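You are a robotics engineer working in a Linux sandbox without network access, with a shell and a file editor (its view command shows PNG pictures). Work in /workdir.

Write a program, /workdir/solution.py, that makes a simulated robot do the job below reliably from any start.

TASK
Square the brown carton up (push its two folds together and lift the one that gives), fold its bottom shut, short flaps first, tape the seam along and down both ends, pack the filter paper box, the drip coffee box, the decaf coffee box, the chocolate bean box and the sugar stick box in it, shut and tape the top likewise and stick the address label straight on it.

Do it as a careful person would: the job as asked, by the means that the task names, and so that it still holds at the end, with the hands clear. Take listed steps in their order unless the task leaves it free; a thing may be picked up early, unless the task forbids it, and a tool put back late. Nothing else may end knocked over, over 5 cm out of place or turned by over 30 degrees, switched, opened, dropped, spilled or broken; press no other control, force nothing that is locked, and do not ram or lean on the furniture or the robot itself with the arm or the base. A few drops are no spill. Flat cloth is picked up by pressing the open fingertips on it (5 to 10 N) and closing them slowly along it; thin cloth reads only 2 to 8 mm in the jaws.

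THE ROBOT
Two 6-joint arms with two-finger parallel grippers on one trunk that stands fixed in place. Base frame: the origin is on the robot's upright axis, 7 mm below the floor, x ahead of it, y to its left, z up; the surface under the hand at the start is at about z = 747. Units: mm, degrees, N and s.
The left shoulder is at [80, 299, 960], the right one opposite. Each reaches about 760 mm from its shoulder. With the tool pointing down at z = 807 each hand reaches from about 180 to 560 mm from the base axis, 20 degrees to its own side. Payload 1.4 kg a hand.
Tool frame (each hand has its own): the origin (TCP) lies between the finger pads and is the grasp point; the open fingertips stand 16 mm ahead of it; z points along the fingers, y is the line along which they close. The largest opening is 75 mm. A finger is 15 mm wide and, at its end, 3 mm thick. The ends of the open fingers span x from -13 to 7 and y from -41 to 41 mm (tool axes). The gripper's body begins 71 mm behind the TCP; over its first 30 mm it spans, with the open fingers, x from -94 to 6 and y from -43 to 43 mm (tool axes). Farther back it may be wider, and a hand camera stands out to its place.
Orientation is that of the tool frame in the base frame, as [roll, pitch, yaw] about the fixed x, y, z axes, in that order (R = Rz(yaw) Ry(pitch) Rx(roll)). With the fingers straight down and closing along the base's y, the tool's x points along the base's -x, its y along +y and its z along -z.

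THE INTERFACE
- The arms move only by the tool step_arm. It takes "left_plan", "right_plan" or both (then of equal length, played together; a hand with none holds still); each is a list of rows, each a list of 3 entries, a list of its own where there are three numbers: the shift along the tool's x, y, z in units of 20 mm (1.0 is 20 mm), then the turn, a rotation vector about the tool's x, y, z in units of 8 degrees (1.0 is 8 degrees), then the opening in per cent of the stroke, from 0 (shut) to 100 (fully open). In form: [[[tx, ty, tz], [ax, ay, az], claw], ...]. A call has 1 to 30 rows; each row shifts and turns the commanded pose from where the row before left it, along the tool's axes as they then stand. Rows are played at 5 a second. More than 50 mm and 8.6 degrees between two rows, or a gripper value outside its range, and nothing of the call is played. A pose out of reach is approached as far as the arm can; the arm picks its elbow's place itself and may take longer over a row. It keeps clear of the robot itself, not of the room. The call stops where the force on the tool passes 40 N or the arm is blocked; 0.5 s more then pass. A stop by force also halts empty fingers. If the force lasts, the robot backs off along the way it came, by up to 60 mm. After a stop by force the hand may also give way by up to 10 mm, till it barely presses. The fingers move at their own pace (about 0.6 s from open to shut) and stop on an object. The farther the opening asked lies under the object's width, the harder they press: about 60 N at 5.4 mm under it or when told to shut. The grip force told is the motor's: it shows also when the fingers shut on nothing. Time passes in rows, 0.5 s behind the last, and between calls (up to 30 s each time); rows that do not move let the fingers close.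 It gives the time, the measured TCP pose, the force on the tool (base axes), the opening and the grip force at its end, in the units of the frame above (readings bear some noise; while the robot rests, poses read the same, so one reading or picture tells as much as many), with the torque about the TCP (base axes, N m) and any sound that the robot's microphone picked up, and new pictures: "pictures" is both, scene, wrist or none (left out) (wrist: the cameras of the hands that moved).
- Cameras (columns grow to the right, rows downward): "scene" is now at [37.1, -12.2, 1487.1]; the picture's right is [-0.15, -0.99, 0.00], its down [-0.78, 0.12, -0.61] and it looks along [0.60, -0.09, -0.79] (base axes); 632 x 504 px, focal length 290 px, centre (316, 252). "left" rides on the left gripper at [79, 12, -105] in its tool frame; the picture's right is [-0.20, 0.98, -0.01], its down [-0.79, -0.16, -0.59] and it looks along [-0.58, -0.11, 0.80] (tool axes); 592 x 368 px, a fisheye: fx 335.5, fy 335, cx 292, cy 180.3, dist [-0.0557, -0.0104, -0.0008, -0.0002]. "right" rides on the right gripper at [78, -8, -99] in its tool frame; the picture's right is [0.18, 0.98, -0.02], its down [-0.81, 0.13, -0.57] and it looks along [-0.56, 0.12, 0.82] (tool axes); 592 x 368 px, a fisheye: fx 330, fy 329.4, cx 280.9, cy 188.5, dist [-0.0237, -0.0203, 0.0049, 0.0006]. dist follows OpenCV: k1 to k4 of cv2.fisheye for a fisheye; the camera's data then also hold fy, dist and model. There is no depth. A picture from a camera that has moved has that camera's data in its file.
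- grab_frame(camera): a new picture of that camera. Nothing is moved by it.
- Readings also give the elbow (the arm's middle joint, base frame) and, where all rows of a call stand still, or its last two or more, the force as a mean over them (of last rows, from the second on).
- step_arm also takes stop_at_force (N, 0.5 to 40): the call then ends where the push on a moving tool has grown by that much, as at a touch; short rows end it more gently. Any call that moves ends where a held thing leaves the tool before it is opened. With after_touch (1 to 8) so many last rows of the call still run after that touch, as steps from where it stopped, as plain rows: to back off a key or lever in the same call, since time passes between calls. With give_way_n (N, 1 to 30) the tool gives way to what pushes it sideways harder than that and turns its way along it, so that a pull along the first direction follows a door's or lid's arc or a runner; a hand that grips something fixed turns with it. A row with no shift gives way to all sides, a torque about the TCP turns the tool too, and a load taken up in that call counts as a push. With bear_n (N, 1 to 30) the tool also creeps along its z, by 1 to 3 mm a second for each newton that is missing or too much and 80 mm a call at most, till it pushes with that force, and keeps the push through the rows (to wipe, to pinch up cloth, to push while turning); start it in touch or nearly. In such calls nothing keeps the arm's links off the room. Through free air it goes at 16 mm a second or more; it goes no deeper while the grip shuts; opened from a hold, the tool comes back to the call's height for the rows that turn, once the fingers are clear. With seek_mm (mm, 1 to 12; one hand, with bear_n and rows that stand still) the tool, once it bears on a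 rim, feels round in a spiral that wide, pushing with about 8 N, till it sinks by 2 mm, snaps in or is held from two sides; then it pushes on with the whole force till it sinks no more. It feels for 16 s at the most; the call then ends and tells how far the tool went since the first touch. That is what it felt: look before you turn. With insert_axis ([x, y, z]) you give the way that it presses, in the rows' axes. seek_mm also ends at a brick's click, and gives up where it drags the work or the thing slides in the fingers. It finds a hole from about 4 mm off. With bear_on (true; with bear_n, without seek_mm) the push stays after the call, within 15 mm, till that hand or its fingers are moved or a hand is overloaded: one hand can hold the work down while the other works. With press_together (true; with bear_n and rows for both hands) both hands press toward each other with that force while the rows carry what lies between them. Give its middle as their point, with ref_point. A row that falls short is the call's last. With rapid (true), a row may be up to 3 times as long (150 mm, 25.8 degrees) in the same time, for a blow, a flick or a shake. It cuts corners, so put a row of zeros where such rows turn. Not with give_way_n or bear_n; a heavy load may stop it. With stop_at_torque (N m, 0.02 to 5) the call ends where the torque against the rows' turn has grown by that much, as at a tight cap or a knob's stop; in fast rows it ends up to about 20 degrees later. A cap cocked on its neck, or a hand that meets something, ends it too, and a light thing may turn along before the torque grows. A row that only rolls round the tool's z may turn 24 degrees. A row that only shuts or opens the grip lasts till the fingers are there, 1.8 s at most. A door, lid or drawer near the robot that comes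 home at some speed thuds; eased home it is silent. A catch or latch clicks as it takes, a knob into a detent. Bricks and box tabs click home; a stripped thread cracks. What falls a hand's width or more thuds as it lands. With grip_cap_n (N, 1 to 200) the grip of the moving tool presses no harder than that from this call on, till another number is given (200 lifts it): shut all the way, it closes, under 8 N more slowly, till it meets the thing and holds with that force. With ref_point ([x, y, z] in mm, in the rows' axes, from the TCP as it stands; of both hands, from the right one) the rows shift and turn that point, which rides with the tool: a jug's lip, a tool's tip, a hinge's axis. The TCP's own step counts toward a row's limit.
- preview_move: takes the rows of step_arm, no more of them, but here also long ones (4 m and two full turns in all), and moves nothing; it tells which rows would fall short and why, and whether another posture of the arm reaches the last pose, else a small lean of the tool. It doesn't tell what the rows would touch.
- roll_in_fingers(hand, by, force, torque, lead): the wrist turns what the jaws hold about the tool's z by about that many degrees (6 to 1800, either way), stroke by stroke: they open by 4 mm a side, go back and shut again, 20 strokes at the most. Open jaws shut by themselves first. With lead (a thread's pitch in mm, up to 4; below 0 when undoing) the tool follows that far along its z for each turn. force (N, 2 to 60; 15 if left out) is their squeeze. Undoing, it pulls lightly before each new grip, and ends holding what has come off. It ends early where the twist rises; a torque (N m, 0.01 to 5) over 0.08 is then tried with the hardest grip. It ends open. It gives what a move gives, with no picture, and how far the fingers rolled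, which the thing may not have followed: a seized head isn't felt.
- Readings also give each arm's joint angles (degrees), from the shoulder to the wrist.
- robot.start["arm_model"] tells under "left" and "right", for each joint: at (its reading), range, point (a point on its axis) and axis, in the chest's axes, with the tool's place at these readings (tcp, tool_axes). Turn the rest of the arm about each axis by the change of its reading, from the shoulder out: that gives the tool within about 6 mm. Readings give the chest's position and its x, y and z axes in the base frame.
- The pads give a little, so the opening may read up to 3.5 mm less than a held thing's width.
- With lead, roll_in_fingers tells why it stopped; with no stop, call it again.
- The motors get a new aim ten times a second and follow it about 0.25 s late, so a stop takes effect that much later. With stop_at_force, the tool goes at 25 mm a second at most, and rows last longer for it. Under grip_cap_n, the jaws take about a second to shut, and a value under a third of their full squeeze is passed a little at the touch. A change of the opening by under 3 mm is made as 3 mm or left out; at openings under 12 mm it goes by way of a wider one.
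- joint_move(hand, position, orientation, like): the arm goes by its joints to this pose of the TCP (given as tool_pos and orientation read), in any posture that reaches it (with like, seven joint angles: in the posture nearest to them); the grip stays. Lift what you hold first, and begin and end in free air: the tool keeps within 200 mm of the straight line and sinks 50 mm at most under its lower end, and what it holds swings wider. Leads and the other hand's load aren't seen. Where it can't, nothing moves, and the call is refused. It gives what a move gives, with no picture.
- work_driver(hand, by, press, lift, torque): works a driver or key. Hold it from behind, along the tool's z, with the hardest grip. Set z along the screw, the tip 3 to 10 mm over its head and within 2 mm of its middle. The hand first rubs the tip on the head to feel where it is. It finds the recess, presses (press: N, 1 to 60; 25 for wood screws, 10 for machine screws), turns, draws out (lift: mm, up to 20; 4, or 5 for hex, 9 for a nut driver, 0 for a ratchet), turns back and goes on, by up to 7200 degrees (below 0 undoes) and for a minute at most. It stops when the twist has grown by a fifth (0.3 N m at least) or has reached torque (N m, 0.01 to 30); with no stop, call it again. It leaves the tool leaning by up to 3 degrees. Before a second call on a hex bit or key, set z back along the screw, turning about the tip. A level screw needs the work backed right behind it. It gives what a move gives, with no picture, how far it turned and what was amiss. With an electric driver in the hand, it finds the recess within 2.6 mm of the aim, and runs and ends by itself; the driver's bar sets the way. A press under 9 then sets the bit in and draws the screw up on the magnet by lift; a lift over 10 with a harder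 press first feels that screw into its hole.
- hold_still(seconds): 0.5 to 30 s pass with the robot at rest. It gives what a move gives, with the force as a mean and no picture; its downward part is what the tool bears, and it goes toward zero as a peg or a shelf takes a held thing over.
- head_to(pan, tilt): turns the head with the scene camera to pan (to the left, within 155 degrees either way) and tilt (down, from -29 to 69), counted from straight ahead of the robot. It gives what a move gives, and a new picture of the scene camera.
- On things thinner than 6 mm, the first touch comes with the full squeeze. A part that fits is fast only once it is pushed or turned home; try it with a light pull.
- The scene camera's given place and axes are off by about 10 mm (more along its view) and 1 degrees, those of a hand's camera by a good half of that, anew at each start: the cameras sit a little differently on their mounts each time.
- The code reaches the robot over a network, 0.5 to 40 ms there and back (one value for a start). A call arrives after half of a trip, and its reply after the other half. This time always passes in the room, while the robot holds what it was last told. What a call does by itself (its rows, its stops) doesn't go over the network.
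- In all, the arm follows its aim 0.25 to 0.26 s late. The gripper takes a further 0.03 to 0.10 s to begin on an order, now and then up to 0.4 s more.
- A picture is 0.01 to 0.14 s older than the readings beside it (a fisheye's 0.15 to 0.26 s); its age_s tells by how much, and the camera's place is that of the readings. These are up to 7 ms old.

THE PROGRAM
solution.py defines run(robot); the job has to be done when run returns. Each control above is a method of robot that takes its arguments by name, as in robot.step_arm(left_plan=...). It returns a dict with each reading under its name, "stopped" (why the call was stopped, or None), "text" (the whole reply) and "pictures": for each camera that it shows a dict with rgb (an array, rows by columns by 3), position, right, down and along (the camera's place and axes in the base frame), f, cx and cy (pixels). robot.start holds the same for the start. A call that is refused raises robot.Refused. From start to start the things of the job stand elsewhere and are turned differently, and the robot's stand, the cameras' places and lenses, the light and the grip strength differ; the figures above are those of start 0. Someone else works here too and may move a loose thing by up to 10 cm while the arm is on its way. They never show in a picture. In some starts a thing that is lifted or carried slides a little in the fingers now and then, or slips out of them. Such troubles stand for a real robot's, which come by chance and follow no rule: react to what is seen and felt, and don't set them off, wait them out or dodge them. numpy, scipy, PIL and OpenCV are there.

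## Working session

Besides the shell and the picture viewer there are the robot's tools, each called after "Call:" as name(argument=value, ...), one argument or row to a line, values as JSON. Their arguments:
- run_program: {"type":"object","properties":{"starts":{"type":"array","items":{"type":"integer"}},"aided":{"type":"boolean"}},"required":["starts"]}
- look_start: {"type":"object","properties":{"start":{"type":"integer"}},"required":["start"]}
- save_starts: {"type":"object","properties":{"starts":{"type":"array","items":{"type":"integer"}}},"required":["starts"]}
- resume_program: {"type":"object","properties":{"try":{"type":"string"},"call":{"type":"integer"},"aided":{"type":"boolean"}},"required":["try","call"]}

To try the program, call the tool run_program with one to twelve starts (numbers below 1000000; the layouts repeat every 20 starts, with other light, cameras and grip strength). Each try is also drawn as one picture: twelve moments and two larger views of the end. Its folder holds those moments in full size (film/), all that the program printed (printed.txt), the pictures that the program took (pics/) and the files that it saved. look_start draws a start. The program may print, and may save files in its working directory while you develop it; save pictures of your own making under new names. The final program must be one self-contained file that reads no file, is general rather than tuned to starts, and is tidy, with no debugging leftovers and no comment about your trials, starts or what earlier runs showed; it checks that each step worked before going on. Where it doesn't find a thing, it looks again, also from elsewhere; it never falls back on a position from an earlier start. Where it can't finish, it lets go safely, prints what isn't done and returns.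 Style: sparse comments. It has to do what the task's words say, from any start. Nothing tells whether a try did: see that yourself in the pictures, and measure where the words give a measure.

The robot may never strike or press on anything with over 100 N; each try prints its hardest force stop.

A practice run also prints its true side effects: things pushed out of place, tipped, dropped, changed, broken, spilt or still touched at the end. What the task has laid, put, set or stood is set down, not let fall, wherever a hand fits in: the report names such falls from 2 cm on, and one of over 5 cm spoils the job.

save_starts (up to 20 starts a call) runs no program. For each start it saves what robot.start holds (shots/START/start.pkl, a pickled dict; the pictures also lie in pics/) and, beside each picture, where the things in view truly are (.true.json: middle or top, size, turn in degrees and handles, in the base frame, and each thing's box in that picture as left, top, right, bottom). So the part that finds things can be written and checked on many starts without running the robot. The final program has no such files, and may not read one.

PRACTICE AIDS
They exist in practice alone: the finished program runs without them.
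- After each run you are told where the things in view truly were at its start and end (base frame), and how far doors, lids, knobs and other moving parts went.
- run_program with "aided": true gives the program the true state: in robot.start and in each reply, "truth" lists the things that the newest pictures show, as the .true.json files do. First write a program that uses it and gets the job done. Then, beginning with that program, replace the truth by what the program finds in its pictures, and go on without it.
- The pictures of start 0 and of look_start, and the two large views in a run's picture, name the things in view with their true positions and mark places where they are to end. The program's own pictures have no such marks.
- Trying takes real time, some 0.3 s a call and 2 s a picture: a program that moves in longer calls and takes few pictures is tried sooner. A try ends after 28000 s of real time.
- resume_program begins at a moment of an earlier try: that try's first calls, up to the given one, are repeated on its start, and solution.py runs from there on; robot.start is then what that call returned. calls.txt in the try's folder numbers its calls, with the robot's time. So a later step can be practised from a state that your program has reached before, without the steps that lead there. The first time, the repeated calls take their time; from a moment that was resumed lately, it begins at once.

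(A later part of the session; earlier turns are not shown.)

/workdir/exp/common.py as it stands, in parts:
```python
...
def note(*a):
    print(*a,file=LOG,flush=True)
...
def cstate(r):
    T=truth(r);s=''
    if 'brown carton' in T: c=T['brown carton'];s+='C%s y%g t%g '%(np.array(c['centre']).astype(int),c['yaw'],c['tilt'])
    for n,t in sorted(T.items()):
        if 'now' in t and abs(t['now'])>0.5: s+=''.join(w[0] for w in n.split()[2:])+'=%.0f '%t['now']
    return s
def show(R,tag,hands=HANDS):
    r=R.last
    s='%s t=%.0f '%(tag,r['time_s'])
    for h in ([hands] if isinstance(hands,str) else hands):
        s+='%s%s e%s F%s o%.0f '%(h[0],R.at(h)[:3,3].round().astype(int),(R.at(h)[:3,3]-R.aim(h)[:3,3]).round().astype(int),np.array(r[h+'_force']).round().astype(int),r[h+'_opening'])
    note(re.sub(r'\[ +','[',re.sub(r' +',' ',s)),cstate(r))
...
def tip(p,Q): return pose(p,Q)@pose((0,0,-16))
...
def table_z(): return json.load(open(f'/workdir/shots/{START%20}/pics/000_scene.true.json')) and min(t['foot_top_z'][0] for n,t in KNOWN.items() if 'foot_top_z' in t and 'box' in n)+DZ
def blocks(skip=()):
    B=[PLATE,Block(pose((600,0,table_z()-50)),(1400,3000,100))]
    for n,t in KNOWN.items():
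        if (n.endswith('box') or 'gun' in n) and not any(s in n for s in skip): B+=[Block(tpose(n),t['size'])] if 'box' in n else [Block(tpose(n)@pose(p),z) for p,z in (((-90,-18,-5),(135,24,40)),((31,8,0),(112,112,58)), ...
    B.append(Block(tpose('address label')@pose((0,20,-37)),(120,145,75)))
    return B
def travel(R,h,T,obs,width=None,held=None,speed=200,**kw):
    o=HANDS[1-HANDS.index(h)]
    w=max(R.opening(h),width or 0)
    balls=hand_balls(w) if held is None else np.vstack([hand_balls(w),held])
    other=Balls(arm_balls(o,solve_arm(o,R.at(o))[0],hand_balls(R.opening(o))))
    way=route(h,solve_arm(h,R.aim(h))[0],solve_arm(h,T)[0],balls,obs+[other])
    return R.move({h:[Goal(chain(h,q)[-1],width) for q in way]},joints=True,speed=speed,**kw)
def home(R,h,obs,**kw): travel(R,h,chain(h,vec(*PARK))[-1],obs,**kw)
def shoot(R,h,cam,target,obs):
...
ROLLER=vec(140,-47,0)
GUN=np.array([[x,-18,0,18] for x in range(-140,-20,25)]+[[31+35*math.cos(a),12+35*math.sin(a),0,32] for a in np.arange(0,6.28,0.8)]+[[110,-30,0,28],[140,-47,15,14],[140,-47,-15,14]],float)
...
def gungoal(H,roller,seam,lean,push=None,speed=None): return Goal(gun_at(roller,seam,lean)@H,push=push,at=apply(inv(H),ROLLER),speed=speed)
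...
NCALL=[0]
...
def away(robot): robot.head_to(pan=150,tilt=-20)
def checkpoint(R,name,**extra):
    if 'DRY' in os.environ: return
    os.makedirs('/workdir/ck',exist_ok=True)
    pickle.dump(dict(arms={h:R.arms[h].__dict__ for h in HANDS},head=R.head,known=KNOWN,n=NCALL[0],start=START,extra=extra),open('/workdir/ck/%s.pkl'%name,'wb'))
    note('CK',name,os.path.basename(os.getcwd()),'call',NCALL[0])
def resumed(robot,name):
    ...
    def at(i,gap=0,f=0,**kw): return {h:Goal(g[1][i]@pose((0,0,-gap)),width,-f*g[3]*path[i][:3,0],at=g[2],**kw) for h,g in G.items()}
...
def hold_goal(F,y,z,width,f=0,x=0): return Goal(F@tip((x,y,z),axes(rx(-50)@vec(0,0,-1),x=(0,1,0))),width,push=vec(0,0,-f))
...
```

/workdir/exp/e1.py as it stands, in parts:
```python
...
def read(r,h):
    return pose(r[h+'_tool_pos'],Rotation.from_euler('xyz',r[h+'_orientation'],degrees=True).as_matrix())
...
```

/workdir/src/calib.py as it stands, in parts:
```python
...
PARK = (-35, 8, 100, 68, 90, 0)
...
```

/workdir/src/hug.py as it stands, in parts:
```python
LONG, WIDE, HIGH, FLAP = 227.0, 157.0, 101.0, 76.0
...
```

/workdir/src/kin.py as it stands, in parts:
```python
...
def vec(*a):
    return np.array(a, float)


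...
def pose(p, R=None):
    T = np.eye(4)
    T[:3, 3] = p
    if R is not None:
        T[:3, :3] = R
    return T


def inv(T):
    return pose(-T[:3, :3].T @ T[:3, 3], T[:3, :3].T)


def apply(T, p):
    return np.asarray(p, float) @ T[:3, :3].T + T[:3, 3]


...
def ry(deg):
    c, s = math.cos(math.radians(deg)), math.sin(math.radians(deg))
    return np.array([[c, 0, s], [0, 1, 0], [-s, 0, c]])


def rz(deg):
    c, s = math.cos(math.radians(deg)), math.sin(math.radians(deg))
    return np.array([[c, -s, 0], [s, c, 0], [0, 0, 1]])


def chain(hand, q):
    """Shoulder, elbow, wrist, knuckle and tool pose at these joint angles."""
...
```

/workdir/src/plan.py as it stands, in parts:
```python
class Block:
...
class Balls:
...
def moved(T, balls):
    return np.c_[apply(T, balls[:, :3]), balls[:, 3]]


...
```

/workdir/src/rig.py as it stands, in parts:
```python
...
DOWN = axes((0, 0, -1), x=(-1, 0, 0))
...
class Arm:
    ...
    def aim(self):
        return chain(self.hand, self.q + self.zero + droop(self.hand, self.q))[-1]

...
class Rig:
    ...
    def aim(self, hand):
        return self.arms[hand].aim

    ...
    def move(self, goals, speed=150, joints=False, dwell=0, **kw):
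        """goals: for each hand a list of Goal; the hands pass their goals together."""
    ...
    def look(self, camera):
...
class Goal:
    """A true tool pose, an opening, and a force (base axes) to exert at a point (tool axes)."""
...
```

```bash
cd /workdir && cat src/kin.py src/cam.py src/rig.py src/plan.py src/hug.py
```

```text
import copy
import math
import time

import cv2
import numpy as np
from scipy.linalg import block_diag
from scipy.optimize import least_squares
from scipy.spatial.distance import cdist
from scipy.spatial.transform import Rotation

HANDS = ("left", "right")
UP = np.array([0.0, 0.0, 1.0])


def vec(*a):
    return np.array(a, float)


def unit(v):
    v = np.asarray(v, float)
    return v / np.linalg.norm(v)


def rot(axis, deg):
    return Rotation.from_rotvec(unit(axis) * math.radians(deg)).as_matrix()


def rotv(v):
    return Rotation.from_rotvec(np.radians(v)).as_matrix()


def logr(R):
    return np.degrees(Rotation.from_matrix(R).as_rotvec())


def pose(p, R=None):
    T = np.eye(4)
    T[:3, 3] = p
    if R is not None:
        T[:3, :3] = R
    return T


def inv(T):
    return pose(-T[:3, :3].T @ T[:3, 3], T[:3, :3].T)


def apply(T, p):
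    return np.asarray(p, float) @ T[:3, :3].T + T[:3, 3]


def axes(z, x=None, y=None):
    z = unit(z)
    if x is not None:
        y = unit(np.cross(z, x))
    else:
        y = unit(y - z * np.dot(y, z))
    return np.column_stack([np.cross(y, z), y, z])


def blend(A, B, s):
    return pose(A[:3, 3] + s * (B[:3, 3] - A[:3, 3]), A[:3, :3] @ rotv(s * logr(A[:3, :3].T @ B[:3, :3])))


def wrap(a, period=360.0):
    return (a + period / 2) % period - period / 2


UPPER, FORE, FORE_BEND, WRIST, REACH, OFFSET = 264.0, 252.2, 13.76, 74.0, 166.3, 44.0
LIMITS = np.array([[-148, 173], [-88, 118], [2, 175], [-88, 88], [2, 178], [-118, 118]], float)


def side(hand):
    return 1.0 if hand == "left" else -1.0


def rx(deg):
    c, s = math.cos(math.radians(deg)), math.sin(math.radians(deg))
    return np.array([[1, 0, 0], [0, c, -s], [0, s, c]])


def ry(deg):
    c, s = math.cos(math.radians(deg)), math.sin(math.radians(deg))
    return np.array([[c, 0, s], [0, 1, 0], [-s, 0, c]])


def rz(deg):
    c, s = math.cos(math.radians(deg)), math.sin(math.radians(deg))
    return np.array([[c, -s, 0], [s, c, 0], [0, 0, 1]])


def chain(hand, q):
    """Shoulder, elbow, wrist, knuckle and tool pose at these joint angles."""
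    s = side(hand)
    R = rz(-s * q[0])
    shoulder = vec(60, 300 * s, 960) + 20 * R[:, 0]
    elbow = shoulder + UPPER * (R @ ry(q[1]))[:, 2]
    wrist = elbow + FORE * (R @ ry(q[1] + q[2] - FORE_BEND))[:, 2]
    R = R @ ry(q[1] + q[2] + q[3])
    knuckle = wrist + WRIST * R[:, 2]
    R = R @ rx(-s * (q[4] - 90)) @ rz(-s * q[5])
    return shoulder, elbow, wrist, knuckle, pose(knuckle + R @ vec(OFFSET, 0, REACH), R)


def solve_arm(hand, T):
    s = side(hand)
    R = T[:3, :3]
    k = T[:3, 3] - R @ vec(OFFSET, 0, REACH) - vec(60, 300 * s, 960)
    turn = math.atan2(k[1], k[0])
    c, n = math.cos(turn), math.sin(turn)
    L = np.array([[c, n, 0], [-n, c, 0], [0, 0, 1]]) @ R
    swing = -math.asin(max(-1.0, min(1.0, L[1, 2])))
    pitch = math.atan2(L[0, 2], L[2, 2]) % (2 * math.pi)
    roll = math.atan2(L[1, 0], L[1, 1])
    r = math.hypot(k[0], k[1]) - 20 - WRIST * math.sin(pitch)
    h = k[2] - WRIST * math.cos(pitch)
    d = math.hypot(r, h)
    cos_bend = (d * d - UPPER ** 2 - FORE ** 2) / (2 * UPPER * FORE)
    bend = math.acos(max(-1.0, min(1.0, cos_bend)))
    lean = math.atan2(r, h) - math.atan2(FORE * math.sin(bend), UPPER + FORE * math.cos(bend))
    q = np.degrees([-s * turn, lean, bend, pitch - lean - bend, -s * swing, -s * roll])
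    q += (0, 0, FORE_BEND, -FORE_BEND, 90, 0)
    margin = min((q - LIMITS[:, 0]).min(), (LIMITS[:, 1] - q).min(), (UPPER + FORE - 4 - d) / 2)
    return q, margin


def jacobian(hand, q):
    s = side(hand)
    shoulder, elbow, wrist, knuckle, T = chain(hand, q)
    R = rz(-s * q[0]) @ ry(q[1] + q[2] + q[3])
    spin = np.array([-s * UP, R[:, 1], R[:, 1], R[:, 1], -s * R[:, 0], -s * T[:3, 2]])
    points = np.array([vec(60, 300 * s, 960), shoulder, elbow, wrist, knuckle, knuckle])
    return np.vstack([np.cross(spin, T[:3, 3] - points).T / 1000, spin.T])


class View:
    def __init__(self, pic):
        self.rgb = np.ascontiguousarray(pic["rgb"])
        M = np.column_stack([pic["right"], pic["down"], pic["along"]]).astype(float)
        u, _, vt = np.linalg.svd(M)
        self.T = pose(pic["position"], u @ vt)
        self.f = vec(pic["f"], pic.get("fy", pic["f"]))
        self.c = vec(pic["cx"], pic["cy"]) - 0.5
        self.k = np.array(pic["dist"], float) if "dist" in pic else None

    def bent(self, t):
        k, s = self.k, t * t
        return t * (1 + s * (k[0] + s * (k[1] + s * (k[2] + s * k[3]))))

    def project(self, P):
        Q = apply(inv(self.T), P)
        if self.k is None:
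            return Q[..., :2] / np.maximum(Q[..., 2:], 1e-3) * self.f + self.c
        r = np.maximum(np.linalg.norm(Q[..., :2], axis=-1, keepdims=True), 1e-9)
        return Q[..., :2] / r * self.bent(np.minimum(np.arctan2(r, Q[..., 2:]), 1.35)) * self.f + self.c

    def rays(self, px):
        u = (np.asarray(px, float) - self.c) / self.f
        r = np.maximum(np.linalg.norm(u, axis=-1, keepdims=True), 1e-9)
        if self.k is None:
            t = np.arctan(r)
        else:
            table = np.linspace(0, 1.35, 400)
            t = np.interp(r, np.maximum.accumulate(self.bent(table)), table)
        return np.concatenate([u / r * np.sin(t), np.cos(t)], -1) @ self.T[:3, :3].T

    def on_plane(self, px, point, normal=UP):
        d, o = self.rays(px), self.T[:3, 3]
        return o + d * (np.dot(np.asarray(point, float) - o, normal) / (d @ normal))[..., None]

    def sample(self, P, image=None):
        uv = self.project(P).astype(np.float32)
        return cv2.remap(self.rgb if image is None else image, uv[..., 0], uv[..., 1], cv2.INTER_LINEAR)


class Trouble(Exception):
    pass


def reading(reply, hand):
    R = Rotation.from_euler("xyz", reply[hand + "_orientation"], degrees=True).as_matrix()
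    return pose(reply[hand + "_tool_pos"], R)


def gap(A, B):
    return np.linalg.norm(B[:3, 3] - A[:3, 3]), np.linalg.norm(logr(A[:3, :3].T @ B[:3, :3]))


def nudge(a):
    return pose(a[:3], rotv(a[3:6]))


DOWN = axes((0, 0, -1), x=(-1, 0, 0))
STIFFNESS = np.radians([80.0, 80.0, 80.0, 10.0, 10.0, 10.0])
FRICTION = vec(0.33, 0.85, 0.6, 0.55, 0.55, 0.6)
SAG = vec(0, 0.1, 0.02, 0.35, 0.4, 0.3)
BACKLASH = vec(0.17, 0.04, 0, 0.04, 0.07, 0.05)
STROKE = 75.0


def droop(hand, q):
    weight = vec(0, 0, -10)
    lever = chain(hand, q)[-1][:3, :3] @ vec(-0.035, 0, -0.1)
    return SAG * (jacobian(hand, q).T @ np.r_[weight, np.cross(lever, weight)])


class Arm:
    """One arm: its calibration, and what it was last told."""

    def __init__(self, hand, reply):
        self.hand = hand
        self.zero = np.zeros(6)
        self.mount = inv(reading(reply, hand)) @ View(reply["pictures"][hand]).T
        self.sent = reading(reply, hand)
        self.q = solve_arm(hand, self.sent)[0]
        self.heading = np.zeros(6)
        self.trim = np.zeros(6)
        self.push = np.zeros(6)
        self.load = (0.0, np.zeros(3))
        self.width = min(STROKE, reply[hand + "_opening"])

    def true_pose(self, q):
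        return chain(self.hand, q + self.zero + droop(self.hand, q) - BACKLASH * self.heading)[-1]

    @property
    def aim(self):
        return chain(self.hand, self.q + self.zero + droop(self.hand, self.q))[-1]

    def motor_angles(self, T):
        q, margin = solve_arm(self.hand, T)
        if margin < -0.5:
            raise Trouble("the %s hand cannot reach %s" % (self.hand, T[:3, 3].round()))
        return q - self.zero - droop(self.hand, q)

    def rows(self, T, width, push):
        """Rows toward true pose T, led so as to beat the joints' friction and to push as asked."""
        q = self.motor_angles(T)
        self.heading = np.clip(self.heading + 5 * (q - self.q), -1, 1)
        self.trim *= np.exp(-np.abs(q - self.q) / 3)
        self.q, self.width, self.push = q, width, push
        lift = self.load[0] * UP
        wrench = push + np.r_[lift, np.cross(T[:3, :3] @ self.load[1] / 1000, lift)]
        lead = (FRICTION + BACKLASH) * self.heading + self.trim + jacobian(self.hand, q).T @ wrench / STIFFNESS
        q = np.clip(q + lead, LIMITS[:, 0] + 0.3, LIMITS[:, 1] - 0.3)
        q[2] = max(q[2], FORE_BEND + 8)
        return chain(self.hand, q)[-1]


class Rig:
    def __init__(self, robot):
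        self.robot = robot
        self.last = robot.start
        self.arms = {h: Arm(h, robot.start) for h in HANDS}
        self.head = np.eye(4)

    def call(self, name, **kw):
        reply = getattr(self.robot, name)(**kw)
        if "left_tool_pos" in reply:
            self.last = reply
        return reply

    def joints(self, hand):
        return solve_arm(hand, reading(self.last, hand))[0]

    def at(self, hand):
        return self.arms[hand].true_pose(self.joints(hand))

    def aim(self, hand):
        return self.arms[hand].aim

    def opening(self, hand):
        return self.last[hand + "_opening"]

    def play(self, paths, **kw):
        """paths: for each hand a list of (true pose, opening in mm, wrench), all of one length."""
        goals = {h: [(self.arms[h].rows(*step), step[1]) for step in path] for h, path in paths.items()}
        marks = {h: [(self.arms[h].sent, None)] for h in paths}
        for i in range(len(next(iter(paths.values())))):
            spans = [gap(marks[h][-1][0], goals[h][i][0]) for h in paths]
            n = max(1, math.ceil(max(max(d / 49, a / 8.4) for d, a in spans)))
            for h in paths:
                A, (B, width) = marks[h][-1][0], goals[h][i]
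                marks[h] += [(blend(A, B, (k + 1) / n), width) for k in range(n)]
        total = len(next(iter(marks.values()))) - 1
        size = math.ceil(total / math.ceil(total / 30))
        for first in range(0, total, size):
            plans = {}
            for h in paths:
                part = marks[h][first:first + size + 1]
                steps = [(inv(A) @ B, width) for (A, _), (B, width) in zip(part, part[1:])]
                plans[h + "_plan"] = [[(D[:3, 3] / 20).tolist(), (logr(D[:3, :3]) / 8).tolist(),
                                       float(np.clip(100 * width / STROKE, 0, 100))] for D, width in steps]
                self.arms[h].sent = part[-1][0]
            reply = self.call("step_arm", **plans, **kw)
            if reply["stopped"] or "out of reach" in reply["text"]:
                for h in paths:
                    self.resync(h)
                raise Trouble(reply["stopped"] or "an arm fell short of its goal")

    def resync(self, hand):
        arm = self.arms[hand]
        arm.sent, arm.q = reading(self.last, hand), self.joints(hand)
        arm.trim, arm.push = np.zeros(6), np.zeros(6)
        try:
            self.call("joint_move", hand=hand, position=list(self.last[hand + "_tool_pos"]),
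                      orientation=list(self.last[hand + "_orientation"]), like=list(self.last[hand + "_joint angles"]))
        except self.robot.Refused as e:
            note("resync refused", e)

    def leg(self, hand, A, B, speed, joints):
        d, a = gap(A, B)
        n = max(1, math.ceil(max(5 * d / speed, a / min(7.5, max(2.5, speed / 12)))))
        if not joints:
            return n, lambda s: blend(A, B, s)
        qa, qb = solve_arm(hand, A)[0], solve_arm(hand, B)[0]
        return math.ceil(1.1 * n), lambda s: chain(hand, qa + s * (qb - qa))[-1]

    def move(self, goals, speed=150, joints=False, dwell=0, **kw):
        """goals: for each hand a list of Goal; the hands pass their goals together."""
        goals = {h: [g if isinstance(g, Goal) else Goal(g) for g in (G if isinstance(G, list) else [G])]
                 for h, G in goals.items()}
        now = {h: (self.aim(h), self.arms[h].width, self.arms[h].push) for h in goals}
        paths = {h: [] for h in goals}
        for i in range(max(map(len, goals.values()))):
            stage = {h: G[min(i, len(G) - 1)] for h, G in goals.items()}
            pace = min([g.speed for g in stage.values() if g.speed] or [speed])
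            for h, g in stage.items():
                self.arms[h].motor_angles(g.T)
            legs = {h: self.leg(h, now[h][0], g.T, pace, joints) for h, g in stage.items()}
            n = max([k for k, _ in legs.values()]
                    + [math.ceil(np.linalg.norm((g.push - now[h][2])[:3]) / 4) for h, g in stage.items()])
            for h, g in stage.items():
                _, width, push = now[h]
                width = width if g.width is None else g.width
                paths[h] += [(legs[h][1](s), width, push + s * (g.push - push)) for s in np.arange(1, n + 1) / n]
                now[h] = (g.T, width, g.push)
        for h, path in paths.items():
            path += path[-1:] * dwell
            for T, _, _ in path:
                if solve_arm(h, T)[1] < -0.5:
                    raise Trouble("the %s hand cannot pass %s" % (h, T[:3, 3].round()))
        return self.play(paths, **kw)

    def go(self, hand, T, width=None, push=None, **kw):
        return self.move({hand: Goal(T, width, push)}, **kw)

    def grip(self, hand, width, **kw):
        arm = self.arms[hand]
        return self.play({hand: [(arm.aim, width, arm.push)] * 4}, **kw)

    def settle(self, *hands, within=1.2, tries=3):
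        for _ in range(tries):
            off = [h for h in hands if gap(self.at(h), self.aim(h))[0] > within]
            if not off:
                break
            for h in off:
                arm = self.arms[h]
                error = arm.q + BACKLASH * arm.heading - self.joints(h)
                far = np.abs(error) > 0.1
                flip = far & (np.sign(error) * arm.heading < 0.9)
                arm.trim = np.clip(np.where(flip, 0, arm.trim + 0.8 * error * far), -2, 2)
                arm.heading = np.where(far, np.sign(error), arm.heading)
            self.play({h: [(self.aim(h), self.arms[h].width, self.arms[h].push)] for h in off})

    def look(self, camera):
        view = View(self.call("grab_frame", camera=camera)["pictures"][camera])
        view.camera = camera
        if camera == "scene":
            view.given = view.T
            view.T = view.T @ self.head
        else:
            view.q, view.heading = self.joints(camera), self.arms[camera].heading.copy()
            view.T = self.at(camera) @ self.arms[camera].mount
        view.hands = {h: (solve_arm(h, self.at(h))[0], self.opening(h)) for h in HANDS}
        return view


class Goal:
    """A true tool pose, an opening, and a force (base axes) to exert at a point (tool axes)."""

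    def __init__(self, T, width=None, push=None, speed=None, at=(0, 0, 14)):
        self.T, self.width, self.speed = T, width, speed
        self.push = np.zeros(6) if push is None else np.r_[push, np.cross(T[:3, :3] @ at / 1000, push)]


class Block:
    def __init__(self, T, size):
        self.T, self.size = T, np.asarray(size, float)

    def distance(self, P):
        d = np.abs(apply(inv(self.T), P)) - self.size / 2
        return np.linalg.norm(np.maximum(d, 0), axis=-1) + np.minimum(d.max(-1), 0)

    def corners(self):
        return apply(self.T, (np.indices((2, 2, 2)).reshape(3, 8).T - 0.5) * self.size)

    def balls(self, step=35):
        grid = np.meshgrid(*[np.linspace(-s / 2, s / 2, 2 + int(s / step)) for s in self.size])
        return np.c_[apply(self.T, np.reshape(grid, (3, -1)).T), np.full(grid[0].size, 3.0)]


class Balls:
    def __init__(self, balls):
        self.balls = balls

    def distance(self, P):
        return (cdist(P, self.balls[:, :3]) - self.balls[:, 3]).min(1)


FINGER = np.array([[5, -14, 2], [-2, -14, 2], [5, -5, 2.5], [-9, -5, 2.5], [4, 5, 3], [-19, 5, 3], [3, 20, 4], [-14, 20, 4],
                   [-32, 20, 4], [0, 38, 7], [-25, 38, 7], [-50, 40, 7], [-6, 58, 13], [-30, 58, 13], [-58, 58, 13],
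                   [-85, 61, 12]], float)
PALM = np.array([[x, y, -79, 11] for x in (-4, -44, -84) for y in (-33, 0, 33)]
                + [[-44, 0, -z, 31] for z in (105, 135, 166)]
                + [[-83, 0, -100, 14], [15, 0, -122, 9], [50, 0, -122, 9], [87, 0, -116, 26]], float)
PLATE = Block(pose((-60, 0, 880)), (430, 820, 32))


def moved(T, balls):
    return np.c_[apply(T, balls[:, :3]), balls[:, 3]]


def hand_balls(width):
    x, h, r = FINGER.T
    return np.vstack([np.c_[x, s * (width / 2 + r), -h, r] for s in (1, -1)] + [PALM])


def arm_balls(hand, q, tool_balls):
    shoulder, elbow, wrist, knuckle, T = chain(hand, q)
    out = -(rz(-side(hand) * q[0]) @ ry(q[1] + q[2] + q[3]))[:, 0]
    motor = knuckle + 0.15 * (wrist - knuckle)
    links = [np.r_[motor + d * out, 34] for d in (52, 76)]
    links += [np.r_[wrist + s * (elbow - wrist), 38] for s in (0, 0.2, 0.4, 0.6, 0.8, 1)]
    links += [np.r_[elbow + s * (shoulder - elbow), 40] for s in (0.25, 0.5)]
    return np.vstack([moved(T, tool_balls), links])


def room(balls, obstacles):
    return min((o.distance(balls[:, :3]) - balls[:, 3]).min() for o in obstacles)


def route(hand, a, b, tool_balls, obstacles, margin=22):
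    """Joint-space way from a to b that keeps clear; near its ends it may be as tight as they are."""
    ends = [(chain(hand, q)[-1], room(arm_balls(hand, q, tool_balls), obstacles) - 2) for q in (a, b)]

    def free(p, q):
        n = 2 + int(np.abs((q - p) * (1.3, 1.3, 1, 0.8, 0.7, 0.6)).max() / 2.5)
        for s in sorted(np.linspace(0, 1, n), key=lambda s: abs(s - 0.5)):
            shoulder, elbow, _, _, T = chain(hand, p + s * (q - p))
            need = min([margin] + [c + 0.15 * np.dot(gap(T, E), (1, 2)) for E, c in ends])
            balls = arm_balls(hand, p + s * (q - p), tool_balls)
            own = Balls(np.array([np.r_[shoulder + k * (elbow - shoulder), 48] for k in np.linspace(-0.1, 1, 7)]))
            if room(balls, obstacles) < need or room(balls[:len(tool_balls)], [own]) < 0:
                return False
        return True

    def length(way):
        return sum(np.linalg.norm((q - p) * (1.3, 1.3, 1, 0.8, 0.7, 0.4)) for p, q in zip(way, way[1:]))

    if free(a, b):
        return [b]
    dice = np.random.default_rng(0)
    low, high = np.maximum(LIMITS[:, 0], (-70, -45, 30, -80, 0, -118)) + 4, LIMITS[:, 1] - 4
    trees = [[[a]], [[b]]]
    for attempt in range(1500):
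        grown, other = trees[attempt % 2], trees[1 - attempt % 2]
        stem = grown[dice.integers(len(grown)) if attempt > 20 else 0]
        q = stem[-1] + dice.uniform(0, 0.5) * (other[0][0] - stem[-1]) + dice.normal((0, -6, -4, 0, 0, 0), 12)
        q = np.clip(q, low, high)
        if not free(stem[-1], q):
            continue
        grown.append(stem + [q])
        for twig in sorted(other, key=lambda t: length([q, t[-1]]))[:2]:
            if free(q, twig[-1]):
                way = (grown[-1] + twig[::-1])[::-1 if attempt % 2 else 1]
                short, i = [], 0
                while i < len(way) - 1:
                    i = next(j for j in range(len(way) - 1, i, -1) if j == i + 1 or free(way[i], way[j]))
                    short.append(way[i])
                return short
    raise Trouble("the %s arm finds no free way" % hand)


LONG, WIDE, HIGH, FLAP = 227.0, 157.0, 101.0, 76.0


def rolled(K, goal, table, ends, steps=12):
    """Poses of the carton from K to goal, just clear of the table; ends: its reach along its own z."""
    corners = np.array([[0, y, z] for y in (-WIDE / 2, WIDE / 2) for z in ends])
    path = [K]
    for s in np.linspace(0, 1, steps + 1):
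        T = blend(K, goal, s)
        path.append(pose((0, 0, table + 14 - apply(T, corners)[:, 2].min())) @ T)
    return path + [goal]


def hug_grip(hand, path, obstacles, width=50):
    """Tool poses that keep the open fingertips on an end wall, level enough not to skid."""
    out = math.copysign(1, path[0][1, 0] * side(hand))
    balls = hand_balls(width)
    options = []
    for spin in range(0, 360, 5):
        flat = axes((-out, 0, 0), x=UP) @ rz(spin)
        free = vec(0, WIDE / 2 - 20, HIGH / 2 - 14) - np.abs(flat[:, 1]) * (width / 2 + 2)
        spot = vec(out * LONG / 2, 0, 0) + np.clip(path[0][2, :3] + path[-1][2, :3], -1, 1) * np.minimum(free, 30)
        for most in (-35, -24, -14, -7, 7, 14, 24):
            corner = vec(7 if most < 0 else -3, 0, 16)
            way = []
            for K in path:
                R = K[:3, :3] @ flat
                rise = -R[2, 0] * np.sign(most)
                tilt = min(abs(most), math.degrees(math.asin(0.23 / max(rise, -2.5 * rise, 0.23))))
                way.append(pose(apply(K, spot), R @ ry(math.copysign(tilt, most))) @ pose(-corner))
            solved = [solve_arm(hand, T) for T in way]
            jump = np.abs(np.diff([q for q, _ in solved], axis=0)).max()
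            options.append((min(min(m for _, m in solved), 45 - jump), way, corner, solved, spin, most))
    best = None
    for margin, way, corner, solved, spin, tilt in sorted(options, key=lambda o: -o[0]):
        if best and margin < best[0]:
            break
        margin = min([margin] + [room(arm_balls(hand, q, balls), obstacles) for q, _ in solved[::2]])
        if not best or margin > best[0]:
            best = (margin, way, corner, out, spin, tilt)
    return best
```

View /workdir/runs/046_start0/film.png

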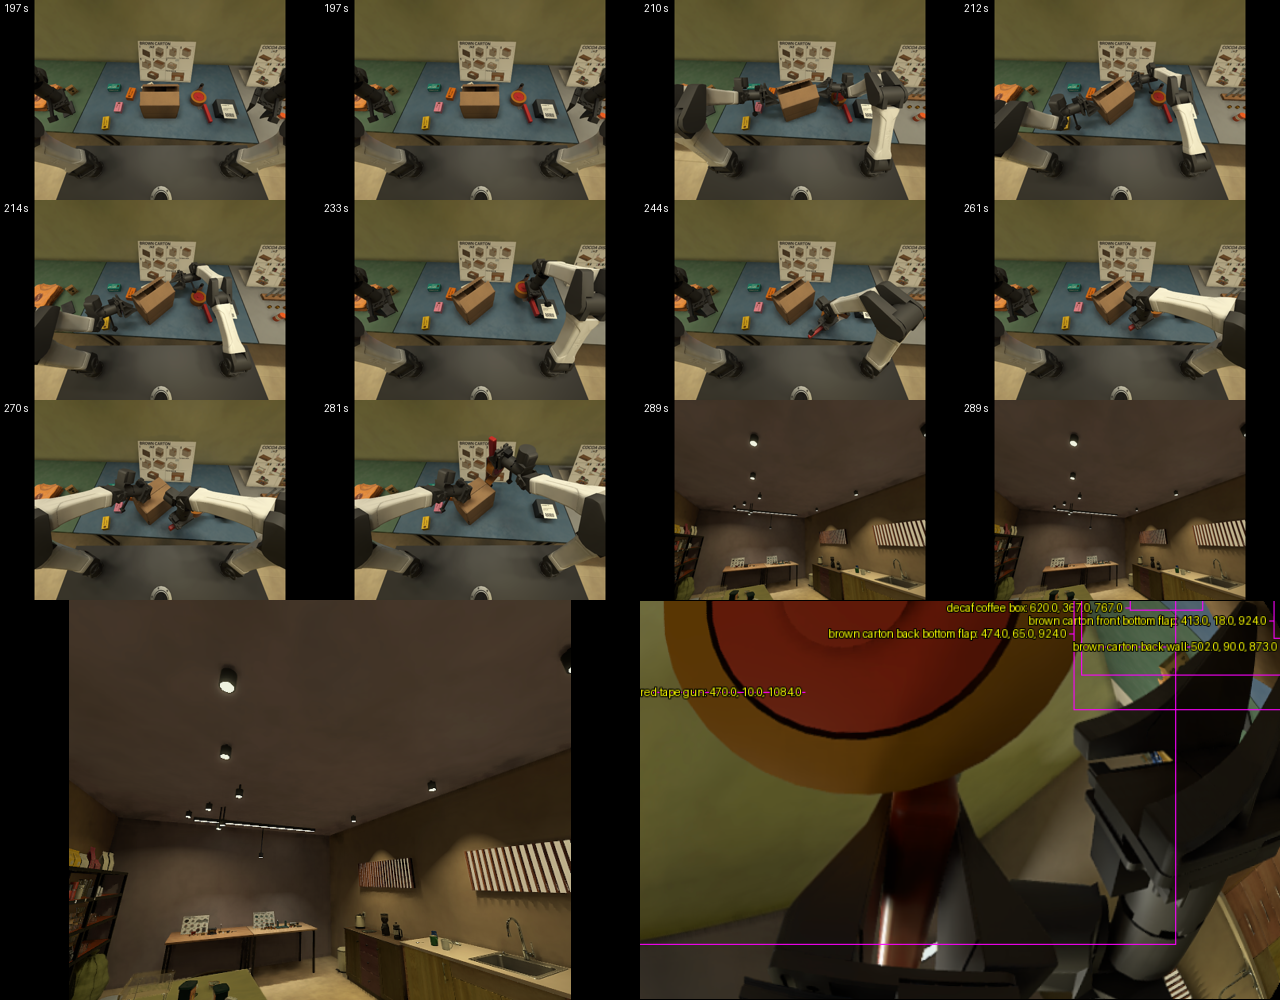

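```bash
cd /workdir
cat an6.py an7.py; cat mk.sh dry.py | head -90
```

```text
from dev import *
import sys
ROLLER=vec(140,-47,0)
GUN=np.array([[x,-18,0,18] for x in range(-140,-20,25)]+[[31+35*math.cos(a),12+35*math.sin(a),0,32] for a in np.arange(0,6.28,0.8)]+[[110,-30,0,28],[140,-47,15,14],[140,-47,-15,14]],float)
MAST=Block(pose((-20,0,1200)),(80,80,700))
def gun_at(roller,seam,lean): return pose(roller,rz(seam)@ry(90-lean)@rx(90))@pose(-ROLLER)
HB=hand_balls(22)
def one(G,H):
    q,k=solve_arm('right',G@H)
    if k<-5: return k,None
    B=np.vstack([moved(G,GUN),arm_balls('right',q,HB)])
    sh,el=chain('right',q)[:2]
    own=Balls(np.array([np.r_[sh+k*(el-sh),45] for k in np.linspace(-0.1,1,7)]))
    return min(k,room(B,[PLATE,MAST])/2,room(B[:len(GUN)+len(HB)],[own])/2),B
def right(x,y,seam,H,top):
    c=vec(x,y,top);d=rz(seam)[:,0];m=99
    for s,z,leans in ((125,-5,(-10,0,12)),(-125,-45,(50,65,80)),(125,-45,(-10,0,12)),(100,10,(10,25,40)),(-122,5,(35,50,65))):
        m=min(m,max(one(gun_at(c+s*d+(0,0,z),seam,l),H)[0] for l in leans))
        if m<0: break
    return m
LB=hand_balls(0)
def left(x,y,seam,H,top):
    c=vec(x,y,top);d=rz(seam)[:,0];F=pose(c,rz(seam+90));best=(-99,)
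    for lean in (50,65,80):
        S=[one(gun_at(c+s*d+(0,0,z),seam,l),H) for s,z,l in ((-125,-45,lean),(-122,5,lean-10))]
        if min(k for k,_ in S)<4: continue
        O=Balls(np.vstack([B for _,B in S]))
        for p in ((55,-60,0),(55,30,0),(0,-70,0)):
          for az in range(0,200,30):
            for tilt in (20,40,60):
              for spin in (0,90,180,270):
                T=pose(apply(F,p),rz(az)@ry(tilt)@rz(spin)@DOWN)@pose((0,0,-16))
                q,k=solve_arm('left',T)
                if k<5: continue
                B=arm_balls('left',q,LB)
                if (B[8:16,2]-B[8:16,3]).min()<top+3 or B[len(LB)-1,2]<top+29: continue
                best=max(best,(round(room(B,[O])),lean,p,az,tilt,spin))
    return best
if __name__=='__main__':
  for rev,ths,seams in ((180,(-10,10,30),range(-90,-20,10)),(0,(10,30,50),range(-40,60,10))):
   for th in ths:
    H=pose((-45,-18,0),ry(-th)@rz(rev)@DOWN)
    print('rev',rev,'th',th)
    for x in (360,410,460,510):
        row=[]
        for y in (-110,-60,0,60):
            opts=[(min(right(x,y,s,H,top) for top in (922,846)),s) for s in seams]
            opts=sorted([o for o in opts if o[0]>4])[::-1][:2]
            o=max([(min(2*m,l),m,s,l) for m,s in opts for l in [left(x,y,s,H,922)[0]]] or [(0,0,0,0)])
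            row.append('y%4d:%3d@%3d L%3d'%(y,*o[1:]))
        print('  x',x,*row,flush=True)
from an6 import *
from scipy.optimize import differential_evolution
def L(v,x,y,seam,H,top,verbose=False):
    lean,px,py,az,tilt,spin=v
    c=vec(x,y,top);d=rz(seam)[:,0];F=pose(c,rz(seam+90))
    S=[one(gun_at(c+s*d+(0,0,z),seam,l),H) for s,z,l in ((-125,-40,lean),(-120,8,lean))]
    m=min(k for k,_ in S)
    if m<0: return -100+m
    T=pose(apply(F,(px,py,0)),rz(az)@ry(tilt)@rz(spin)@DOWN)@pose((0,0,-16))
    q,k=solve_arm('left',T)
    B=arm_balls('left',q,LB);O=np.vstack([B for _,B in S])
    body=Block(F@pose((0,0,-100)),(157,227,200))
    parts=(room(B,[Balls(O)]),3*m,3*k,5*room(np.vstack([B[8:16],B[24:]]),[body]))
    if verbose:
        D=cdist(B[:,:3],O[:,:3])-B[:,3:]-O[:,3];i,j=np.unravel_index(D.argmin(),D.shape);return np.round(parts),B[i].round(),O[j].round()
    return min(parts)
if __name__=='__main__':
 for th in (0,15):
  H=pose((-45,-18,0),ry(-th)@rz(180)@DOWN)
  for x,y,seam in ((440,-60,-60),(470,-60,-50),(470,0,-40),(500,-60,-40),(500,0,-30),(500,60,-25)):
    out=[]
    for top in (922,846):
        r=differential_evolution(lambda v:-L(v,x,y,seam,H,top),[(48,100),(-60,65),(-95,80),(-60,180),(0,70),(-180,180)],maxiter=40,popsize=12,seed=0,polish=False)
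        out.append('%d %s'%(-r.fun,r.x.round().astype(int)))
        if top==922: det=L(r.x,x,y,seam,H,top,True)
    print(th,x,y,seam,'R',[round(right(x,y,seam,H,t)) for t in (922,846)],*out,det if isinstance(det,float) else det[1:],flush=True)
#!/bin/bash
cd /workdir; cat $(for f in $(cat src/ORDER); do echo src/$f.py; done) exp/common.py exp/$1.py > solution.py; python3 -m py_compile solution.py; python3 dry.py $2; date +%H:%M
import sys,os,pickle,json,runpy,traceback,numpy as np
from scipy.spatial.transform import Rotation as Ro
n=int(sys.argv[1]) if len(sys.argv)>1 else 0
os.makedirs(f'/tmp/dry_start{n}',exist_ok=True);os.chdir(f'/tmp/dry_start{n}');os.environ['DRY']='1'
class Dry:
    class Refused(Exception): pass
    def __init__(s):
        s.start=pickle.load(open(f'/workdir/shots/{n%20}/start.pkl','rb'));s.start['stopped']=None
        s.r=dict(s.start,text='');s.dry=True
    def put(s,h,p,R): s.r[h+'_tool_pos']=p;s.r[h+'_orientation']=R.as_euler('xyz',degrees=True)
    def step_arm(s,**kw):
        for h in ('left','right'):
            if h+'_plan' in kw:
                p=np.array(s.r[h+'_tool_pos'],float);R=Ro.from_euler('xyz',s.r[h+'_orientation'],degrees=True)
                for t,a,w in kw[h+'_plan']:
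                    p=p+R.apply(np.array(t)*20);R=R*Ro.from_rotvec(np.array(a)*8,degrees=True)
                s.put(h,p,R);s.r[h+'_opening']=w*0.75;k=len(kw[h+'_plan'])
        s.r['time_s']+=0.5+k/5
        return dict(s.r)
    def __getattr__(s,name): return lambda **kw: dict(s.r)
try: runpy.run_path('/workdir/solution.py')['run'](Dry());print('dry ok')
except Exception: print(''.join(traceback.format_exc().splitlines(True)[-9:])[-1200:])
os.system('grep -v "t=" log.txt | tail -8 | cut -c1-200; tail -1 log.txt | cut -c1-60')
```

```bash
cd /workdir && cat > exp/e28.py <<'E'
def run(robot):
    R,x=resumed(robot,'g3');z0=table_z();H,P,F=x['H'],x['P'],x['F']
    robot.head_to(pan=0,tilt=56);NCALL[0]+=1
    seam=math.degrees(math.atan2(F[1,0],F[0,0]))-90
    body=Block(F@pose((0,0,-88)),(WIDE,LONG,176))
    def gun(y,z,lean,push=(0,0,0),**kw): return gungoal(H,apply(F,(0,y,z)),seam,lean,F[:3,:3]@push,**kw)
    def do(tag,*G,**kw):
        R.move({'right':list(G)},pictures='scene',speed=40,dwell=3,**kw);note(tag,apply(inv(F)@R.at('right')@inv(H),ROLLER).round(),(R.last['right_force']@F[:3,:3]).round(),cstate(R.last))
    R.move({'left':[hold_goal(F,40,4,40,0),hold_goal(F,70,50,40)]},speed=50,pictures='scene');show(R,'off','left')
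    travel(R,'left',chain('left',vec(*PARK))[-1],blocks(['gun'])+[body],0)
    do('top',gun(0,12,40,(0,0,-6)),gun(100,12,60,(0,0,-6)),gun(110,12,72,(0,0,-5)))
    Q=rz(161)@ry(48)@rz(-150)@DOWN
    L=lambda z,f=0: Goal(tip(apply(F,(-55,41,z)),Q),0,vec(0,0,-f))
    gunb=Balls(moved(R.at('right')@inv(H),GUN))
    travel(R,'left',L(20).T,blocks(['gun'])+[body,gunb],0,speed=120)
    R.move({'left':[L(0),L(0,10)]},speed=30,dwell=2,pictures='both');show(R,'hold')
    checkpoint(R,'g4',H=H,P=P,F=F)
    do('corner',gun(120,10,76,(0,-1,-3)),gun(125,0,76,(0,-3,0)))
    do('wall',gun(125,-20,76,(0,-4,0)))
    do('wall',gun(125,-40,76,(0,-4,0)))
    do('wall',gun(125,-55,76,(0,-4,0)))
    checkpoint(R,'g5',H=H,P=P,F=F)
    away(robot)
E
./mk.sh e28
```

```text
top [  2. 120.   3.] [-0. -1.  0.] 
corner [ -5. 109.  31.] [-0. -1.  0.] 
wall [-12.  99.   7.] [-0. -1.  0.] 
wall [-12.  99. -13.] [-0. -1.  0.] 
wall [-11. 100. -28.] [-0. -1.  0.] 
wall [-11. 100. -28.] [-0. -1.  0.] 
dry ok
02:34
```

Call:
resume_program(
  try="046_start0",
  call=118,
  aided=true,
)

```text
start 0: the program ran to its end; ended at 325 s after 13 calls; force stops 0; side effects: mo carton front bottom is still touched; mo gun is still touched; picture: runs/047_start0/film.png
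truly, at the start (base frame, mm): brown carton middle [436.0, 54.0, 748.0], turned -94.0 degrees; filter paper box middle [618.0, 102.0, 761.0], turned 123.0 degrees; brown carton inside top [392.0, 57.0, 825.0], turned -94.0 degrees; drip coffee box middle [556.0, 224.0, 767.0], turned -10.0 degrees; decaf coffee box middle [620.0, 367.0, 767.0], turned 90.0 degrees; chocolate bean box middle [439.0, 298.0, 764.0], turned 178.0 degrees; sugar stick box middle [324.0, 360.0, 762.0], turned 8.0 degrees; address label middle [374.0, -428.0, 822.0], turned -94.0 degrees; brown carton back bottom flap middle [338.0, -90.0, 758.0], turned to 0.0 degrees (shut 90.0, open 0.0); brown carton front bottom flap middle [348.0, 60.0, 748.0], turned to 0.0 degrees (shut 90.0, open 0.0); brown carton back wall middle [427.0, -95.0, 758.0], turned to 178.0 degrees (shut 90.0, open 0.0); brown carton left bottom flap middle [354.0, 95.0, 755.0], turned to 0.0 degrees (shut 90.0, open 0.0); brown carton left wall middle [439.0, 89.0, 755.0], turned to 2.0 degrees (shut 90.0, open 0.0); brown carton back top flap middle [516.0, -101.0, 758.0], turned to 0.0 degrees (shut 90.0, open 0.0); brown carton front top flap middle [525.0, 49.0, 748.0], turned to 0.0 degrees (shut 90.0, open 0.0); brown carton left top flap middle [523.0, 84.0, 755.0], turned to 0.0 degrees (shut 90.0, open 0.0)
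truly, at the end (base frame, mm): brown carton middle [384.0, -8.0, 873.0], turned -48.0 degrees; drip coffee box middle [556.0, 224.0, 767.0], turned -10.0 degrees; decaf coffee box middle [620.0, 367.0, 767.0], turned 90.0 degrees; chocolate bean box middle [439.0, 298.0, 764.0], turned 178.0 degrees; sugar stick box middle [324.0, 360.0, 762.0], turned 8.0 degrees; address label middle [374.0, -428.0, 822.0], turned -94.0 degrees; brown carton front bottom flap middle [413.0, 18.0, 924.0], turned to 90.4 degrees (shut 90.0, open 0.0); brown carton left bottom flap middle [393.0, 95.0, 918.0], turned to 93.0 degrees (shut 90.0, open 0.0); red tape gun middle [287.0, 220.0, 992.0], turned -51.0 degrees; brown carton left wall middle [368.0, 124.0, 873.0], turned to 87.5 degrees (shut 90.0, open 0.0); brown carton back bottom flap middle [474.0, 65.0, 924.0], turned to 90.0 degrees (shut 90.0, open 0.0); brown carton back wall middle [502.0, 90.0, 873.0], turned to 92.5 degrees (shut 90.0, open 0.0); brown carton front top flap middle [385.0, -7.0, 784.0], turned to 0.8 degrees (shut 90.0, open 0.0); brown carton left top flap middle [369.0, 124.0, 788.0], turned to 1.1 degrees (shut 90.0, open 0.0); brown carton back top flap middle [502.0, 90.0, 784.0], turned to 1.1 degrees (shut 90.0, open 0.0); carton leaflet middle [790.0, -43.0, 879.0], turned -94.0 degrees
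truly, parts that move: brown carton back bottom flap turns from 90 (shut) to 0 (open) degrees: 0 at the start, 0 to 90.1 on the way, 90 at the end; brown carton front bottom flap turns from 90 (shut) to 0 (open) degrees: 0 at the start, 0 to 90.4 on the way, 90.4 at the end; brown carton back wall turns from 90 (shut) to 0 (open) degrees: 178 at the start, 92.5 to 178 on the way, 92.5 at the end; brown carton left bottom flap turns from 90 (shut) to 0 (open) degrees: 0 at the start, 0 to 94.2 on the way, 93 at the end; brown carton left wall turns from 90 (shut) to 0 (open) degrees: 2 at the start, 2 to 88.4 on the way, 87.5 at the end; brown carton back top flap turns from 90 (shut) to 0 (open) degrees: 0 at the start, -0.3 to 1.2 on the way, 1.1 at the end; brown carton front top flap turns from 90 (shut) to 0 (open) degrees: 0 at the start, 0 to 2 on the way, 0.8 at the end; brown carton left top flap turns from 90 (shut) to 0 (open) degrees: 0 at the start, 0 to 1.1 on the way, 1.1 at the end
```

```bash
cd /workdir && ./L 1 220; ls runs/047_start0/pics | grep png
```

```text
runs/047_start0
off t=289 l[383 112 979] e[0 2 -1] F[0 0 -1] o39  C[384  -8 873] y-48 t90 bbf=90 bw=92 fbf=90 lbf=93 ltf=1 lw=88 rbf=93 
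  !call 122  heard: rip, rip, rip
  !call 123  heard: rip, rip
top [ -1. 108.  13.] [-1. -2.  1.] C[384  -8 873] y-48 t90 bbf=90 bw=92 fbf=90 lbf=93 ltf=1 lw=88 
hold t=315 l[360 47 932] e[1 0 1] F[-2 1 13] o0 r[253 254 1016] e[0 -1 -1] F[-1 -2 0] o22  C[384  -8 873] y-48 t90 bbf=90 bw=92 fbf=90 ftf=1 lbf=93 ltf=1 lw=88 rbf=93 rw=88 
CK g4 047_start0 call 126
corner [ -8. 106.  15.] [-1. -1. -2.] C[384  -8 873] y-48 t90 bbf=90 bw=92 fbf=90 ftf=1 lbf=93 ltf=1 lw=88 rbf=93 rw=88 
wall [ -9. 100.  14.] [ 0.  1. -0.] C[384  -8 873] y-48 t90 bbf=90 bw=92 fbf=90 ftf=1 lbf=93 ltf=1 lw=88 rbf=93 rw=88 
wall [-9. 98. 12.] [ 0. -0.  3.] C[384  -8 873] y-48 t90 bbf=90 bw=92 fbf=90 ftf=1 lbf=93 ltf=1 lw=88 rbf=93 rw=88 
wall [-10.  96.  11.] [-2. -1.  4.] C[384  -8 873] y-48 t90 bbf=90 bw=92 fbf=90 ftf=1 lbf=93 ltf=1 lw=88 rbf=93 rw=88 
CK g5 047_start0 call 130
161_scene.png
162_scene.png
163_scene.png
165_scene.png
166_scene.png
169_left.png
169_scene.png
170_scene.png
171_scene.png
172_scene.png
173_scene.png
174_scene.png
```

```bash
cd /workdir && cat > exp/e29.py <<'E'
def run(robot):
    R,x=resumed(robot,'g4');z0=table_z();H,P,F=x['H'],x['P'],x['F']
    seam=math.degrees(math.atan2(F[1,0],F[0,0]))-90
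    body=Block(F@pose((0,0,-88)),(WIDE,LONG,176))
    def gun(y,z,lean,push=(0,0,0),**kw): return gungoal(H,apply(F,(0,y,z)),seam,lean,F[:3,:3]@push,**kw)
    def do(tag,*G,**kw):
        R.move({'right':list(G)},pictures='scene',speed=40,dwell=3,**kw);note(tag,apply(inv(F)@R.at('right')@inv(H),ROLLER).round(),(R.last['right_force']@F[:3,:3]).round(),cstate(R.last))
    do('corner',gun(122,10,76,(0,0,-2)),gun(130,2,76),gun(128,-8,76))
    do('wall',gun(125,-10,76,(0,-3,0)))
    do('wall',gun(125,-25,76,(0,-4,0)))
    do('wall',gun(125,-40,76,(0,-4,0)))
    do('wall',gun(125,-55,76,(0,-4,0)))
    checkpoint(R,'g5',H=H,P=P,F=F)
    do('off',gun(125,-55,76),gun(150,-55,76))
    do('up',gun(150,40,76))
    R.move({'left':[Goal(R.aim('left')),pose((0,0,25))@R.aim('left')]},speed=50)
    gunb=Balls(moved(R.at('right')@inv(H),GUN))
    home(R,'left',blocks(['gun'])+[body,gunb])
    travel(R,'right',pose((0,0,200))@P@H,blocks(['gun'])+[body],held=moved(inv(H),GUN),speed=120)
    shoot(R,'left',apply(F,(0,330,30)),apply(F,(0,113,-30)),blocks(['gun'])+[body])
    R.look('scene')
    checkpoint(R,'g6',H=H,P=P,F=F)
    away(robot)
E
./mk.sh e29
```

```text
corner [  5. 129.  16.] [-0. -1.  0.] 
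wall [ -2. 103.  21.] [-0. -1.  0.] 
wall [-6. 96.  2.] [-0. -1.  0.] 
wall [ -6.  96. -13.] [-0. -1.  0.] 
wall [ -6.  96. -28.] [-0. -1.  0.] 
off [  5. 155. -27.] [-0. -1.  0.] 
up [  2. 152.  82.] [-0. -1.  0.] 
up [  2. 152.  82.] [-0. -1.  0.] 
    ~~~~^^^^^^^^^^^^^^^^^^^^^^^^^^^^^^^^^^^^^^
  File "/workdir/solution.py", line 781, in home
    def home(R,h,obs,**kw): travel(R,h,chain(h,vec(*PARK))[-1],obs,**kw)
                            ~~~~~~^^^^^^^^^^^^^^^^^^^^^^^^^^^^^^^^^^^^^^
  File "/workdir/solution.py", line 779, in travel
    way=route(h,solve_arm(h,R.aim(h))[0],solve_arm(h,T)[0],balls,obs+[other])
  File "/workdir/solution.py", line 672, in route
    raise Trouble("the %s arm finds no free way" % hand)
<run_path>.Trouble: the left arm finds no free way

02:38
```

```bash
cd /workdir && python3 - <<'E'
s=open('exp/e29.py').read()
s=s.replace("    do('up',gun(150,40,76))\n","").replace("    travel(R,'right',pose((0,0,200))","    do('up',gun(150,40,76))\n    travel(R,'right',pose((0,0,200))")
open('exp/e29.py','w').write(s)
E
./mk.sh e29
```

```text
corner [  5. 129.  16.] [-0. -1.  0.] 
wall [ -2. 103.  21.] [-0. -1.  0.] 
wall [-6. 96.  2.] [-0. -1.  0.] 
wall [ -6.  96. -13.] [-0. -1.  0.] 
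wall [ -6.  96. -28.] [-0. -1.  0.] 
off [  5. 155. -27.] [-0. -1.  0.] 
up [  2. 152.  82.] [-0. -1.  0.] 
up [  2. 152.  82.] [-0. -1.  0.] 
dry ok
02:38
```

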